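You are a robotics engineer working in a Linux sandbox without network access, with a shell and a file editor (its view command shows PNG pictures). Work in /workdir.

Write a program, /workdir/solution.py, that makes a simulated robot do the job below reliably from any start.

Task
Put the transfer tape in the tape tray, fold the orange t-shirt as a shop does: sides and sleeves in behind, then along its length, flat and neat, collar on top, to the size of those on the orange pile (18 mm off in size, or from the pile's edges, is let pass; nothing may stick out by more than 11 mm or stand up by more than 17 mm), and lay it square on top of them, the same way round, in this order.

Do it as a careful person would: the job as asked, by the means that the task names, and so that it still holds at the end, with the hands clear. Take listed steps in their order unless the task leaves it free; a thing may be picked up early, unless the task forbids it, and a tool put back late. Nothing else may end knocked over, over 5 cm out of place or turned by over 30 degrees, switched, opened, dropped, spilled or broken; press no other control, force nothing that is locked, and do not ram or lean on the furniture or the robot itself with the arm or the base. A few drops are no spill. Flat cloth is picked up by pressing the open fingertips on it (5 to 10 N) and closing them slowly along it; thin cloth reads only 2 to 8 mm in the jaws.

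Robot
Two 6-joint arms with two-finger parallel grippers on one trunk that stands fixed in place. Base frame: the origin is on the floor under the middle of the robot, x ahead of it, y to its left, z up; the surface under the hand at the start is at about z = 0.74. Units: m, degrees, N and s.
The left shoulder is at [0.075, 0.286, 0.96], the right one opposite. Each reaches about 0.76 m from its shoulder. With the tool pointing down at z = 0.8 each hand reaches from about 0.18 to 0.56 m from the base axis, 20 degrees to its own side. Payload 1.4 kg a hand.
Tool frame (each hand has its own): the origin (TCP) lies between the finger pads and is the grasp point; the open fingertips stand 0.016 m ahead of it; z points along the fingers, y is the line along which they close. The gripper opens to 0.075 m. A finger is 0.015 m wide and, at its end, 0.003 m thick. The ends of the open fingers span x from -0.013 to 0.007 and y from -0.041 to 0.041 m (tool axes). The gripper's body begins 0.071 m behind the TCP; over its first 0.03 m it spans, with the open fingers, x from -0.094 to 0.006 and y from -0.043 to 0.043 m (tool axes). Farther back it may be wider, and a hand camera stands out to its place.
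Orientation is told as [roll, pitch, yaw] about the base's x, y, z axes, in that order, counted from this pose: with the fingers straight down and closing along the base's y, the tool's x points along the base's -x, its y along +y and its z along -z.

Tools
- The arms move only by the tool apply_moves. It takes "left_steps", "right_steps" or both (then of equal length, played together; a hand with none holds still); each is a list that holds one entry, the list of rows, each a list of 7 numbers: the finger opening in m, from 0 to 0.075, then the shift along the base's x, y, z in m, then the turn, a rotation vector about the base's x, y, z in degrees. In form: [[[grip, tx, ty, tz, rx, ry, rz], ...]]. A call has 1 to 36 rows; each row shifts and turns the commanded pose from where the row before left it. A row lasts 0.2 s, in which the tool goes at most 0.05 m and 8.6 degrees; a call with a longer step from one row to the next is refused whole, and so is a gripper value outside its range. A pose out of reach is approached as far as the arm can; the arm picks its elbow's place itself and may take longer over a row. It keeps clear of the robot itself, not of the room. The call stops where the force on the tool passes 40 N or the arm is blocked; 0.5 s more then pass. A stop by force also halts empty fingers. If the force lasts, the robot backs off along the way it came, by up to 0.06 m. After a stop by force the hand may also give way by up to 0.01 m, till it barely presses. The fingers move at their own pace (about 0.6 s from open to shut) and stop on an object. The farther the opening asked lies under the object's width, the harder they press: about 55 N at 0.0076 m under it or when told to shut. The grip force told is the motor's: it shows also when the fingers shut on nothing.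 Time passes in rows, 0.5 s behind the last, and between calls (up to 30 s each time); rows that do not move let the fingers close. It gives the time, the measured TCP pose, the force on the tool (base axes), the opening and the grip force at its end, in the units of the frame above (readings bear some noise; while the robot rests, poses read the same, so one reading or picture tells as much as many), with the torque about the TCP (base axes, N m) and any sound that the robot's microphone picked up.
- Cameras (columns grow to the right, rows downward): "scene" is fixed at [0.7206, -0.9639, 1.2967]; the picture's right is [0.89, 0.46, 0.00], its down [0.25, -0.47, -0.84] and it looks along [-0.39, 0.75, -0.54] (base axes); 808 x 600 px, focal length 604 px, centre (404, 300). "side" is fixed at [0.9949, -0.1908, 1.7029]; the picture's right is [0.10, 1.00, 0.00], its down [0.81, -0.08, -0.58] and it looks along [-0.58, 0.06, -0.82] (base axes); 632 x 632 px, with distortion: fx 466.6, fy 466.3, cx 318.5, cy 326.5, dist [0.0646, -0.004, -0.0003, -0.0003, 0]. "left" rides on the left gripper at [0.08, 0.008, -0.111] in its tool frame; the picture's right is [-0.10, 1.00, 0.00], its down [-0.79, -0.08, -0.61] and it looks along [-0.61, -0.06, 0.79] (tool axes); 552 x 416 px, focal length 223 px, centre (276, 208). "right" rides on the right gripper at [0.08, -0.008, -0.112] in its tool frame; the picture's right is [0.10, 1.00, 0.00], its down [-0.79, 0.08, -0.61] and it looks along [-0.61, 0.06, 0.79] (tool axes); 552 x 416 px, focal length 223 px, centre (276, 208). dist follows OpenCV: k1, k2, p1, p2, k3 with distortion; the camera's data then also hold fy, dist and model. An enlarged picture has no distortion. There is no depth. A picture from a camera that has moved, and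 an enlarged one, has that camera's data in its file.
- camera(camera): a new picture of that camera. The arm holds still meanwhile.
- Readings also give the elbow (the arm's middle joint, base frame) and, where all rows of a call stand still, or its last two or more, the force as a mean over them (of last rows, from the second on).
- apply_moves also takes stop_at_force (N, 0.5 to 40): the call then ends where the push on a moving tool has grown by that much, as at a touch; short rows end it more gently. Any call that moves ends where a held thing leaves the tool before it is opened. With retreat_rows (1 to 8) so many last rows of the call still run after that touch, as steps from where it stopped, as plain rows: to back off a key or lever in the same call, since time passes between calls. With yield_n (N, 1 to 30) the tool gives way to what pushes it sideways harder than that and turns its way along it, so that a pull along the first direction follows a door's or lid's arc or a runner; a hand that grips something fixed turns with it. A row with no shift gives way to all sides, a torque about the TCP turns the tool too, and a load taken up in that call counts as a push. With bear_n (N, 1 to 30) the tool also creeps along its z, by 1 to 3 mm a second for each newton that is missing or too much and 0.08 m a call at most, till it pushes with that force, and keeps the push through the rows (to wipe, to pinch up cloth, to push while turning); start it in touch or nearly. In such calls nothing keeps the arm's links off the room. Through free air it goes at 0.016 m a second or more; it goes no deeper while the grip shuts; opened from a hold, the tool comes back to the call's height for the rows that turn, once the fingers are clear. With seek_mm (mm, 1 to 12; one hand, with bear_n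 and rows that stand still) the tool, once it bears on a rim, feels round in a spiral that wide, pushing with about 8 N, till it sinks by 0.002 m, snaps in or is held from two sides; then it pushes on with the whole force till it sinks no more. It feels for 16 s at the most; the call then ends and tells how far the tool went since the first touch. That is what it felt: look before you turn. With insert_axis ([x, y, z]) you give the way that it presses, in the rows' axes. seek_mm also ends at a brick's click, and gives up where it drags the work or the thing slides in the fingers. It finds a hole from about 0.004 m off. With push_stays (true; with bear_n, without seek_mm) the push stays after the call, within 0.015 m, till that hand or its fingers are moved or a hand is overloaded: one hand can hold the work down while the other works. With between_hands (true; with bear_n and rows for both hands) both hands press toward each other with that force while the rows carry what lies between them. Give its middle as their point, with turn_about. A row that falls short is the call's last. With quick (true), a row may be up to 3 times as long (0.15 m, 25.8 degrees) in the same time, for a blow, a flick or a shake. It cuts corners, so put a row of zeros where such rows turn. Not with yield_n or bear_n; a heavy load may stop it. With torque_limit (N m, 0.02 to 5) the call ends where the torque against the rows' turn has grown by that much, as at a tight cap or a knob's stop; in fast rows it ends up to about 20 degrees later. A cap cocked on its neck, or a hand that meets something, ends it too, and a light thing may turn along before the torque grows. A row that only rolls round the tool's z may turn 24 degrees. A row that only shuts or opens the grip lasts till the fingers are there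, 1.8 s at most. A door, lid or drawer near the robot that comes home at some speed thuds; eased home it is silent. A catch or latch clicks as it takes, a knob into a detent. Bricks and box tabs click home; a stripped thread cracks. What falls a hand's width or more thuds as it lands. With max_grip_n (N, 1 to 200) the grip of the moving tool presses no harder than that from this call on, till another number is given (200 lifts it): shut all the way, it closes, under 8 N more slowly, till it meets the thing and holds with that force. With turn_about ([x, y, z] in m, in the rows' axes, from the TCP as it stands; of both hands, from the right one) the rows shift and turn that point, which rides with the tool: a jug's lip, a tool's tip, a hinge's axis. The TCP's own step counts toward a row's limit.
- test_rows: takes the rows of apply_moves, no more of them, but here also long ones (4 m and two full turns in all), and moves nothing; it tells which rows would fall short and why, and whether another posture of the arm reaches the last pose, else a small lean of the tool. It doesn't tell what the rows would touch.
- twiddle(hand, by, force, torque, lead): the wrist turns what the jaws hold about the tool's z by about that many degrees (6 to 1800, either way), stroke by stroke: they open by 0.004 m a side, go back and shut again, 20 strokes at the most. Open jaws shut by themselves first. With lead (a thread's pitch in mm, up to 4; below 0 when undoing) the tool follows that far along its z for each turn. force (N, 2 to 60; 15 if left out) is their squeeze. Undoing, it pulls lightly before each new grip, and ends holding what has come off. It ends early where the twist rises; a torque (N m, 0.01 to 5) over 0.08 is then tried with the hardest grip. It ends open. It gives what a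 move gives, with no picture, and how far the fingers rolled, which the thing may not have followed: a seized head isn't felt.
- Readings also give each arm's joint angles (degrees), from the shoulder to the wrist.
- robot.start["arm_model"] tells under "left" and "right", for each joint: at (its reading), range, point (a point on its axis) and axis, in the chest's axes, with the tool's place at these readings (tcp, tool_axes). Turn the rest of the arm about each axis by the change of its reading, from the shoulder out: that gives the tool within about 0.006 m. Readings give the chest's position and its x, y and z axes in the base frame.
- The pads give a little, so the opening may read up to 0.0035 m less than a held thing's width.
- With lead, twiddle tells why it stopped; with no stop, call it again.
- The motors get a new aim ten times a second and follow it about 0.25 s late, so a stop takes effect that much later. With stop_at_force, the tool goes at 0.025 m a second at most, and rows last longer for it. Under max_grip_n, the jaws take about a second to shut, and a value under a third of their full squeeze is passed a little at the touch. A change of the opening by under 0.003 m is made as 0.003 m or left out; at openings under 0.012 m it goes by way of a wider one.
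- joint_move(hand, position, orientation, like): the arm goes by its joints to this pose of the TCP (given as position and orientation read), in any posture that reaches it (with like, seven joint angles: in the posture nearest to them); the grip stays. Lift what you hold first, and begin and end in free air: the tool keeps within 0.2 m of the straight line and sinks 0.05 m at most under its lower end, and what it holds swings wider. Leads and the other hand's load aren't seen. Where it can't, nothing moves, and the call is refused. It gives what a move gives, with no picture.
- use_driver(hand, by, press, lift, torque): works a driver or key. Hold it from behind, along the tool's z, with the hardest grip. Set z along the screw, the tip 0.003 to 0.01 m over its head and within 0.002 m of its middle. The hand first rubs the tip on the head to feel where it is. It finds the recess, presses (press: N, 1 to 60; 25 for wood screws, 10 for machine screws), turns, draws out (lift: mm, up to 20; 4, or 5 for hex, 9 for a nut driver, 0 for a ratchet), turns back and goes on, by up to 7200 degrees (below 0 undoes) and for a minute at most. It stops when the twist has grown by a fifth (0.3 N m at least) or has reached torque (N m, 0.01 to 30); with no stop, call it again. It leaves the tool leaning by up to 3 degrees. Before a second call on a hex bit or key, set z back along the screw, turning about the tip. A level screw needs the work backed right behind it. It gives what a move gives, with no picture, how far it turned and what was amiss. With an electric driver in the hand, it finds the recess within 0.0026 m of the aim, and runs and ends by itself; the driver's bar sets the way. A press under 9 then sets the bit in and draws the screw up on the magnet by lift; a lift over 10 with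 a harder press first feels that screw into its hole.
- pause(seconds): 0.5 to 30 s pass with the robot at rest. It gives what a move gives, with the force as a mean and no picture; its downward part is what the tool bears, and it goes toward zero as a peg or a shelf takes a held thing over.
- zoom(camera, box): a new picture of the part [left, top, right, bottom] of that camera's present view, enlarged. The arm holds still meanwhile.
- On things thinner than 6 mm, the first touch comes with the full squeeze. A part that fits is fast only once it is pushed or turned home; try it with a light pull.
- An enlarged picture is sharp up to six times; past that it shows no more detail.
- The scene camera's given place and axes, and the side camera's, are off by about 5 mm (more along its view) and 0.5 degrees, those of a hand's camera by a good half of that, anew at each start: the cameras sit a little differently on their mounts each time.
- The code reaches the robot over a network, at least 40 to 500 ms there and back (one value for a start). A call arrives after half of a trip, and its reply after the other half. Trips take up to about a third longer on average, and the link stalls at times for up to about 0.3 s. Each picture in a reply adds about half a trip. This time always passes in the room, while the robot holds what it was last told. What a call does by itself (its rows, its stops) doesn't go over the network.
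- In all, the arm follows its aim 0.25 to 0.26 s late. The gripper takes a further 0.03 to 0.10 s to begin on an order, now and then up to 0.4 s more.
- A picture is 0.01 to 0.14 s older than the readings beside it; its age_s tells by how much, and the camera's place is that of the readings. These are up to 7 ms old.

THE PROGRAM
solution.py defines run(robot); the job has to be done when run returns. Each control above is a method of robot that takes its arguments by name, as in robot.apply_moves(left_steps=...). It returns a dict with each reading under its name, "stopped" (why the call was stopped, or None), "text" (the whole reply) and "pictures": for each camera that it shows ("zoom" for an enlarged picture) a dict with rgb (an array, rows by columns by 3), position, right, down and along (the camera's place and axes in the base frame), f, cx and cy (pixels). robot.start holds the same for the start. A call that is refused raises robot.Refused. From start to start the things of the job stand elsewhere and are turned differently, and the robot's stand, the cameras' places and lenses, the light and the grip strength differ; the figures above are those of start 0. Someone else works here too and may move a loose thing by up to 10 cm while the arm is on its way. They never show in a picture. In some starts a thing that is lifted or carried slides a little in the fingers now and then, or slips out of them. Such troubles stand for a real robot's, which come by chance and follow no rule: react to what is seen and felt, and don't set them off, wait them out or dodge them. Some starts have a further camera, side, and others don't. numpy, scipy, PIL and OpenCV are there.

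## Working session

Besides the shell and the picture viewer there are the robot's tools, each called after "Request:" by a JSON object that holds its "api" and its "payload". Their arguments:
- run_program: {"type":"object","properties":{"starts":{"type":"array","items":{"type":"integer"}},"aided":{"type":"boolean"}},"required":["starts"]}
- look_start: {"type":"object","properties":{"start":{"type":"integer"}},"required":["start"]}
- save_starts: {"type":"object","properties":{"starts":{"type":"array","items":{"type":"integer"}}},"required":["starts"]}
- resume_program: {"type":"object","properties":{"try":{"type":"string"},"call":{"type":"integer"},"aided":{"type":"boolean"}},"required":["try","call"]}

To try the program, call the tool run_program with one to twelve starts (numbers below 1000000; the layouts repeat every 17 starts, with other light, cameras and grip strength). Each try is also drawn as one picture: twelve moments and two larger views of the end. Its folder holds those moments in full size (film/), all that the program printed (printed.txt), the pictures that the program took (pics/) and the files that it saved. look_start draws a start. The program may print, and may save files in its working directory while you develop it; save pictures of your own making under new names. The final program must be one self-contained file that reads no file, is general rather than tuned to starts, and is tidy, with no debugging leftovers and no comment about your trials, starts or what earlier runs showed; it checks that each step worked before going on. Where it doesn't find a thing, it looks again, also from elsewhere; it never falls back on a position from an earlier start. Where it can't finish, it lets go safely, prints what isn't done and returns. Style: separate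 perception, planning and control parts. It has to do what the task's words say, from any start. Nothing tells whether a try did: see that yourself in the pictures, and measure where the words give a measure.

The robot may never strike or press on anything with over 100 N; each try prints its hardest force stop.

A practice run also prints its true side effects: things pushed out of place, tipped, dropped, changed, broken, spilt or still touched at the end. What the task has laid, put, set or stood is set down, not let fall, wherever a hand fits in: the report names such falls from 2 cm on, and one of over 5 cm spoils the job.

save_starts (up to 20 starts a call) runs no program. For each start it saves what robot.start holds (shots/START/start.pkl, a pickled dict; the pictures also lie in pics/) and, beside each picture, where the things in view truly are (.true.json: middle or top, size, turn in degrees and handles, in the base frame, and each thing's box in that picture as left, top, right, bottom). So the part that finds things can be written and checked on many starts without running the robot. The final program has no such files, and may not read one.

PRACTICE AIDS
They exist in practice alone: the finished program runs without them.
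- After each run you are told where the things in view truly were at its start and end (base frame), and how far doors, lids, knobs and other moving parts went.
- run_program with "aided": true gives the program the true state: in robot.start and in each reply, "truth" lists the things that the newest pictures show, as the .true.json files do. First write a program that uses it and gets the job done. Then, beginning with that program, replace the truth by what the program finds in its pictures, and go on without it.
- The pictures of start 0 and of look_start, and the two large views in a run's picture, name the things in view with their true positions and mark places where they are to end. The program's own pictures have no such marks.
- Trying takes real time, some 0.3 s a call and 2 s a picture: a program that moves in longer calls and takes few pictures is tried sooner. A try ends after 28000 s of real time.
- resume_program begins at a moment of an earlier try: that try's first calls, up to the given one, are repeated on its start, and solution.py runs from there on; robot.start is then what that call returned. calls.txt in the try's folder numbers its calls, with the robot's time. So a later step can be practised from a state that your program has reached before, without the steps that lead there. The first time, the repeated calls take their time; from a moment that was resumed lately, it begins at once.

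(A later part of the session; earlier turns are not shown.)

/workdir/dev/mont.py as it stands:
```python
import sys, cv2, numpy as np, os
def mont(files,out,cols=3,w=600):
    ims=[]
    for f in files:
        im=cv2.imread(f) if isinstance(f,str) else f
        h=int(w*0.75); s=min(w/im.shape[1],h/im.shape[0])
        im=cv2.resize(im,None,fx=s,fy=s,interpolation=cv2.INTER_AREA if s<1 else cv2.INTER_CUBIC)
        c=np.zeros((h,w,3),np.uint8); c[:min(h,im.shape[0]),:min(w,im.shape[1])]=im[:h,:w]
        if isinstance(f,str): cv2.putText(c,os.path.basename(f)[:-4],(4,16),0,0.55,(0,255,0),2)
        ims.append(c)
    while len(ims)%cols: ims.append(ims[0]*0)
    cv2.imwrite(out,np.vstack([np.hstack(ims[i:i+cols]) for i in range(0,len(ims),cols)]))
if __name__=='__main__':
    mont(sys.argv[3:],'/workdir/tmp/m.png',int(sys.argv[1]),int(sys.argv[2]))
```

View /workdir/tmp/m1.png

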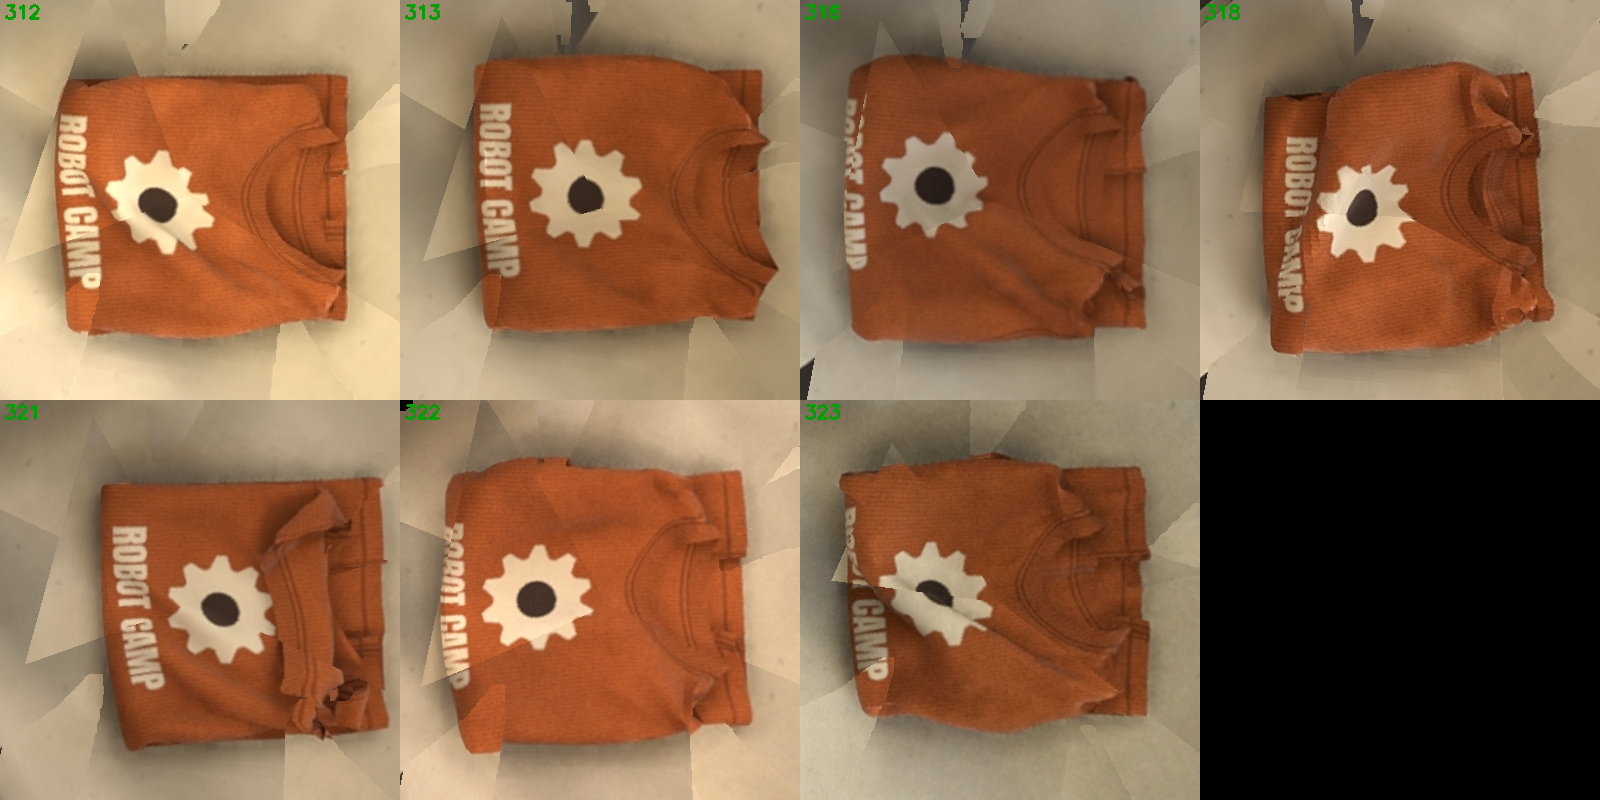

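View /workdir/tmp/m2.png

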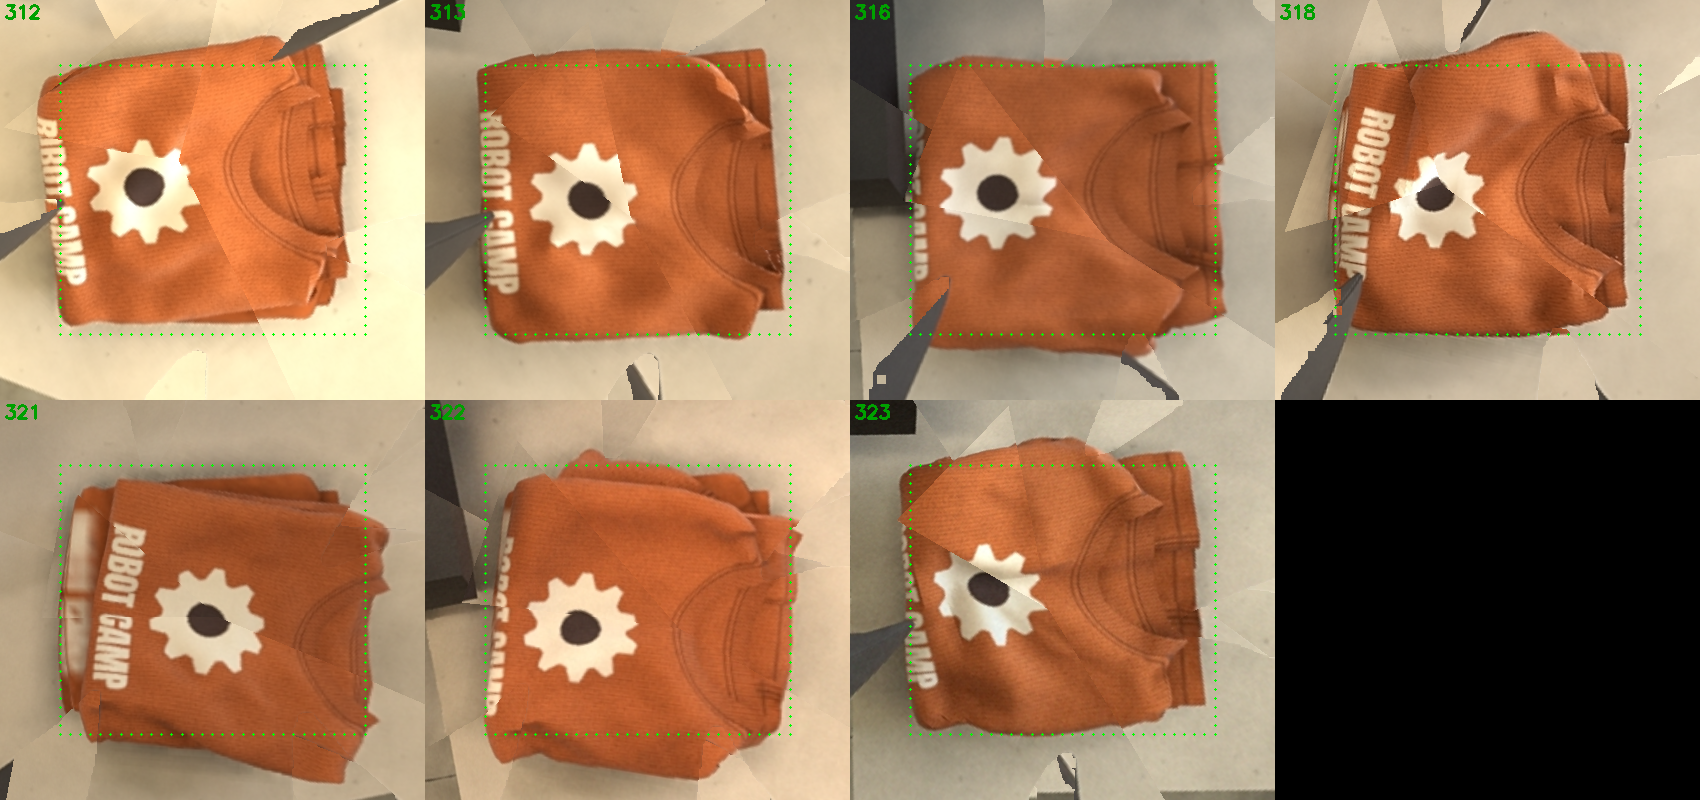

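```bash
cd /workdir/runs; ls 028_start314/film 028_start314/pics | tr '\n' ' ' | cut -c1-1500; echo; grep -n "" 028_start314/calls.txt | sed -n '130,142p' | cut -c1-200; for r in 028_start3{12,13,16,18,21,22,23}; do echo $r $(sed -n '/CHECKPOINT fold_in_half/,$p' $r/log.txt | grep TRUTH | sed 's/.*neck//'); done; python3 ../dev/mont.py 4 460 028_start3{12,13,16,18,21,22,23}/z*drag*.jpg 028_start322/z*dropped*
```

```text
028_start314/film: 00_0s.png 01_16s.png 02_32s.png 03_52s.png 04_69s.png 05_85s.png 06_95s.png 07_116s.png 08_140s.png 09_175s.png 10_212s.png 11_245s.png  028_start314/pics: 000_left.json 000_left.png 000_right.json 000_right.png 000_scene.json 000_scene.png 000_side.json 000_side.png 003_left.json 003_left.png 004_right.json 004_right.png 008_left.json 008_left.png 009_right.json 009_right.png 014_left.json 014_left.png 015_right.json 015_right.png 019_left.json 019_left.png 020_right.json 020_right.png 025_left.json 025_left.png 026_right.json 026_right.png 030_left.json 030_left.png 031_right.json 031_right.png 035_left.json 035_left.png 036_right.json 036_right.png 039_left.json 039_left.png 040_right.json 040_right.png 044_left.json 044_left.png 045_right.json 045_right.png 049_right.json 049_right.png 052_right.json 052_right.png 056_right.json 056_right.png 061_left.json 061_left.png 068_right.json 068_right.png 084_right.json 084_right.png 089_left.json 089_left.png 094_left.json 094_left.png 108_left.json 108_left.png 115_left.json 115_left.png 119_left.json 119_left.png 129_left.json 129_left.png 130_right.json 130_right.png 134_left.json 134_left.png 135_right.json 135_right.png 149_left.json 149_left.png 150_right.json 150_right.png 154_left.json 154_left.png 155_right.json 155_right.png 169_left.json 169_left.png 170_right.json 170_right.png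 173_left.json 173_left.png 174_right.json 174_right.png 177_left.json 177_left.png 178_right.json 178_right.png 191_left.j

130:130 179.8 s apply_moves
131:131 180.8 s apply_moves
132:132 181.6 s apply_moves
133:133 183.3 s apply_moves
134:134 189.5 s apply_moves
135:135 190.2 s apply_moves
136:136 193.8 s apply_moves
137:137 194.8 s apply_moves
138:138 195.7 s apply_moves
139:139 199.0 s apply_moves
140:140 200.1 s pause
141:141 200.1 s camera
142:142 200.2 s camera
028_start312 ': [[95, -3, 7]]} 0.781 ': [[93, -3, 6]]} 0.781 ': [[80, 25, 48]]} 0.82 ': [[80, 24, 49]]} 0.821
028_start313 ': [[103, -8, 7]]} 0.78 ': [[101, -10, 7]]} 0.78 ': [[96, 2, 47]]} 0.817 ': [[96, 1, 47]]} 0.817
028_start316 ': [[85, 13, 7]]} 0.782 ': [[86, 14, 7]]} 0.781 ': [[87, 13, 48]]} 0.82 ': [[88, 12, 47]]} 0.82
028_start318 ': [[85, -3, 6]]} 0.794 ': [[88, -4, 6]]} 0.793 ': [[96, 7, 49]]} 0.835 ': [[95, 5, 50]]} 0.835
028_start321 ': [[22, -8, 23]]} 0.794 ': [[27, -10, 21]]} 0.796 ': [[132, -44, 43]]} 0.815 ': [[130, -41, 43]]} 0.814
028_start322 ': [[89, 2, 6]]} 0.789 ': [[90, 5, 6]]} 0.789 ': [[94, -37, 47]]} 0.823 ': [[89, -30, 47]]} 0.824
028_start323 ': [[82, 13, 6]]} 0.788 ': [[82, 12, 6]]} 0.788 ': [[77, 22, 48]]} 0.823 ': [[77, 19, 47]]} 0.824
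```

View /workdir/tmp/m.png

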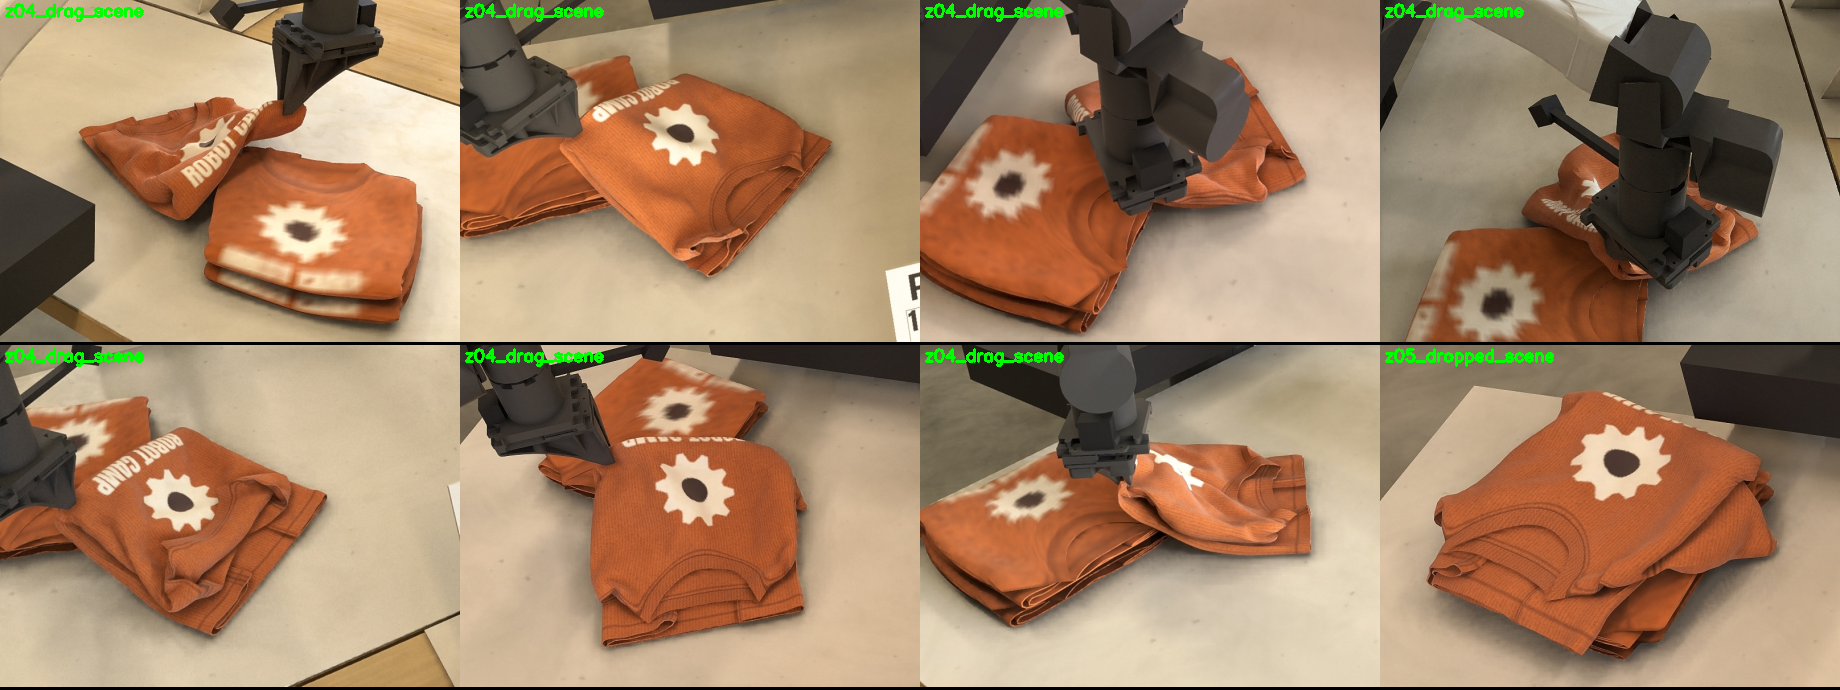

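```bash
cd /workdir; ls; cd src; ls -la; cat build.sh; cat a_base.py b_arm.py
```

```text
__pycache__
dev
pics
runs
shots
solution.py
src
src_027
start0
tmp
total 120
drwxr-xr-x  2 agent agent  4096 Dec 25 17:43 .
drwxr-xr-x 11 agent agent  4096 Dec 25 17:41 ..
-rw-r--r--  1 agent agent  4645 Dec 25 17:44 a_base.py
-rw-r--r--  1 agent agent  4435 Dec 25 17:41 b_arm.py
-rwxr-xr-x  1 agent agent   191 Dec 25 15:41 build.sh
-rw-r--r--  1 agent agent 22362 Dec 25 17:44 c_see.py
-rw-r--r--  1 agent agent 15225 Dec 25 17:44 d_plan.py
-rw-r--r--  1 agent agent  7396 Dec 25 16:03 e_ctl.py
-rw-r--r--  1 agent agent   239 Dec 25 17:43 ed.py
-rw-r--r--  1 agent agent 16121 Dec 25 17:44 f_job.py
-rw-r--r--  1 agent agent  2623 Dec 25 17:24 off.py
-rw-r--r--  1 agent agent  2083 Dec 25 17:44 x1.py
-rw-r--r--  1 agent agent   429 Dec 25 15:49 x2.py
-rw-r--r--  1 agent agent  2231 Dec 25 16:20 x3.py
-rw-r--r--  1 agent agent  4578 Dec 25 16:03 z_dev.py
#!/bin/bash
cd /workdir/src; cat a_base.py b_arm.py c_see.py d_plan.py e_ctl.py f_job.py z_dev.py "$@" > ../solution.py; cp ../solution.py ../tmp/sol.py; python3 -m py_compile ../solution.py
"""Puts the transfer tape in its tray, shop-folds the orange t-shirt and lays it on the pile.

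Everything is measured with the two hand cameras.  The arms' own errors are first found
from pictures of the flat shirt, so that all places below are true places in the base frame.
A hand's pose is a pair: the point between its fingertips and the matrix of its tool axes.
"""
from collections import namedtuple
from contextlib import suppress
from itertools import product

import cv2
import numpy as np
from scipy.optimize import least_squares
from scipy.sparse import diags, kron
from scipy.spatial.transform import Rotation, Slerp

HANDS = ('left', 'right')
SIDE = {'left': 1, 'right': -1}
UP = np.array([0., 0., 1.])
FLAT = np.array([1., 1., 0.])
TABLE = 0.74
CLOTH = TABLE + 0.002

# Half of the flat shirt's outline, from the back of the neck: (toward the hem, sideways).
HALF_SHIRT = np.array([[0, 0], [-0.002, 0.025], [-0.008, 0.045], [-0.017, 0.058], [-0.004, 0.072],
                       [0.029, 0.157], [0.094, 0.273], [0.106, 0.282], [0.204, 0.221],
                       [0.191, 0.184], [0.484, 0.1825]])
COLLAR_POINT, SHOULDER_IN, SHOULDER_OUT, SLEEVE_TOP, SLEEVE_TIP, CUFF_END, ARMPIT, HEM = HALF_SHIRT[3:]
MIRROR = np.array([1, -1])
SHIRT = np.vstack([HALF_SHIRT * MIRROR, HALF_SHIRT[:0:-1]])
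ROLL_HEIGHT = 0.02
TRAY_HEIGHT = 0.028

V = {}  # DEV
Box = namedtuple('Box', 'frame length width top')


class Trouble(Exception):
    """A step cannot be finished."""


# ---------------------------------------------------------------- geometry

def dot(a, b):
    return (a * b).sum(-1)


def length(a):
    return np.linalg.norm(a, axis=-1)


def unit(a):
    return a / np.maximum(length(a), 1e-9)[..., None]


def wrap(degrees):
    return (degrees + 180) % 360 - 180


def heading_of(vector):
    return np.degrees(np.arctan2(vector[..., 1], vector[..., 0]))


def toward(heading):
    return np.array([np.cos(np.radians(heading)), np.sin(np.radians(heading)), 0.])


def at_height(point, z):
    return np.array([point[0], point[1], z])


def turn(rotation_vector):
    return Rotation.from_rotvec(rotation_vector, degrees=True).as_matrix()


def turn_between(first, second):
    return Rotation.from_matrix(second @ first.T).as_rotvec(degrees=True)


def tool(yaw, lean=0., lean_heading=0.):
    """Tool axes with the fingers closing across `yaw` and leaning toward `lean_heading`."""
    return turn(lean * toward(lean_heading - 90)) @ turn(yaw * UP) @ np.diag([-1., 1., -1.])


def rectangle(back, front, right, left):
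    return np.array([[back, right], [front, right], [front, left], [back, left]])


def nearest_side(points, polygon):
    """Signed distance of points from a counterclockwise polygon, and the nearest side's normal."""
    sides = np.roll(polygon, -1, 0) - polygon
    offsets = points[:, None] - polygon
    offsets = offsets - np.clip(dot(offsets, sides) / dot(sides, sides), 0, 1)[..., None] * sides
    nearest = length(offsets).argmin(1)
    offsets = offsets[np.arange(len(points)), nearest]
    normals = unit(sides[nearest, ::-1] * [1, -1])
    return length(offsets) * np.sign(dot(offsets, normals)), normals


def outside(points, box):
    """How far points lie outside a box's footprint; below zero within it."""
    beyond = np.abs(box.frame.local(points)) - np.array([box.length, box.width]) / 2
    return length(np.maximum(beyond, 0)) + np.minimum(beyond.max(-1), 0)


def rim(polygon, count=12):
    """Points all along a polygon's sides."""
    return np.linspace(polygon, np.roll(polygon, -1, 0), count, endpoint=False).reshape(-1, 2)


def shoulder_at(v):
    return np.array([np.interp(abs(v), HALF_SHIRT[:8, 1], HALF_SHIRT[:8, 0]), v])


def folded_outline(right=None, left=None):
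    """The shirt's outline with its sides folded in at these distances from its middle."""
    def half(fold):
        return HALF_SHIRT if fold is None else np.vstack([HALF_SHIRT[:5], shoulder_at(fold), [HEM[0], fold]])

    return np.vstack([half(right) * MIRROR, half(left)[:0:-1]])


class Frame:
    """A place on the table, with `along` in its heading and `across` to the left of that."""

    def __init__(self, origin, heading):
        self.origin, self.heading = at_height(origin, CLOTH), float(heading)
        self.along, self.across = toward(heading), toward(heading + 90)
        self.axes = np.array([self.along, self.across])

    def at(self, u, v=0.):
        return self.origin + u * self.along + v * self.across

    def world(self, points):
        return self.origin + np.asarray(points) @ self.axes

    def local(self, points):
        return (points - self.origin) @ self.axes.T


# ---------------------------------------------------------------- the arms' build

FINGERTIP = np.array([-0.002, 0, 0.016])
WRIST = np.array([-0.044, 0, -0.166]) - FINGERTIP
CAMERA = np.array([0.08, 0, -0.112]) - FINGERTIP
UPPER_ARM, FOREARM, WRIST_LINK, SHOULDER_OFFSET = 0.2636, 0.2525, 0.074, 0.02
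HAND_BALLS = np.array([[-0.02, 0, -0.035], [-0.075, 0.028, -0.088], [-0.075, -0.028, -0.088],
                       [-0.015, 0.028, -0.088], [-0.015, -0.028, -0.088], [-0.044, 0, -0.13],
                       [0.08, 0, -0.115], [0.035, 0, -0.13]]) - FINGERTIP
BALL_RADII = np.array([0.025, 0.025, 0.025, 0.025, 0.025, 0.033, 0.023, 0.012,
                       0.036, 0.04, 0.04, 0.035, 0.035, 0.04])
# An arm's errors: joint zeros and sag (degrees), camera shift (mm), camera turn (degrees), base shift (mm).
USUAL_ERRORS = np.array([0, -2.7, 1.8, 0, 0, 0, 0, 1.2, -2, 5.5, 2, 5, 0, -2, 1.5, 0, 0, 0, 0, 0, -6.])
ERROR_SPREAD = np.array([0.5, 1.5, 1.5, 5, 2, 3, 1, 1, 1, 2, 2, 3, 3, 3, 3, 0.4, 0.4, 0.4, 25, 3, 5])


class Arm:
    """One arm's geometry, and the errors between its readings and its true poses."""

    def __init__(self, base):
        self.base = base
        self.errors = USUAL_ERRORS

    def joints(self, tips, axes):
        """Points and axes of the six joints, for a stack of poses."""
        fingers = axes[..., 2]
        wrist = tips + axes @ WRIST
        out = unit((wrist - self.base) * FLAT)
        hinge = np.cross(UP, out)
        swivel = unit(np.cross(hinge, fingers))
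        knuckle = wrist - WRIST_LINK * np.cross(swivel, hinge)
        shoulder = self.base + SHOULDER_OFFSET * out
        span = np.clip(length(knuckle - shoulder), 0.03, UPPER_ARM + FOREARM - 1e-3)[:, None]
        line = unit(knuckle - shoulder)
        foot = (UPPER_ARM ** 2 - FOREARM ** 2 + span ** 2) / (2 * span)
        elbow = shoulder + foot * line + np.sqrt(UPPER_ARM ** 2 - foot ** 2) * np.cross(line, hinge)
        return (np.stack([self.base + 0 * out, shoulder, elbow, knuckle, wrist, wrist], 1),
                np.stack([UP + 0 * out, hinge, hinge, hinge, swivel, fingers], 1))

    def posture(self, tips, axes):
        """How far poses go beyond the arm's range (about degrees), and balls that enclose it."""
        points, pivots = self.joints(tips, axes)
        _, shoulder, elbow, knuckle, wrist, _ = points.transpose(1, 0, 2)
        hinge, swivel, fingers = pivots[:, 1], pivots[:, 4], pivots[:, 5]

        def angle(first, second, about):
            return np.degrees(np.arctan2(dot(np.cross(first, second), about), dot(first, second)))

        span = length(knuckle - shoulder)
        beyond = np.c_[500 * (span - 0.5), 500 * (0.12 - span),
                       np.abs(angle(knuckle - elbow, wrist - knuckle, hinge) - 13.9 - self.errors[3]) - 82,
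                       np.abs(np.degrees(np.arcsin(dot(fingers, hinge)))) - 75,
                       np.abs(angle(swivel, axes[..., 0], fingers)) - 110]
        hand = tips[:, None] + np.einsum('kij,bj->kbi', axes, HAND_BALLS)
        links = np.stack([wrist, wrist - 0.068 * swivel, knuckle, 0.7 * knuckle + 0.3 * elbow,
                          0.35 * knuckle + 0.65 * elbow, elbow], 1)
        return beyond, np.concatenate([hand, links], 1)

    def chain(self, reading):
        """The joints' points and axes at a read pose, and how the hand's weight loads them."""
        tip, axes = reading
        points, pivots = (part[0] for part in self.joints(tip[None], axes[None]))
        return points, pivots, dot(pivots, np.cross(tip - 0.116 * axes[:, 2] - points, -UP)) / 0.3

    def true_pose(self, reading):
        rotation, shift = displacement(self.chain(reading), self.errors)
        return rotation @ reading[0] + shift, rotation @ reading[1]

    def reading_for(self, pose):
        reading = pose
        for _ in range(4):
            rotation, shift = displacement(self.chain(reading), self.errors)
            reading = (pose[0] - shift) @ rotation, rotation.T @ pose[1]
        return reading


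def displacement(chain, errors):
    """The rotation and shift that lead from the hand as it is read to the true one."""
    points, pivots, loads = chain
    rotation, shift = np.eye(3), errors[18:] / 1000
    for point, step in zip(points, turn(pivots * (errors[:6] + loads * errors[6:12])[:, None])):
        rotation, shift = rotation @ step, shift + rotation @ (point - step @ point)
    return rotation, shift
```

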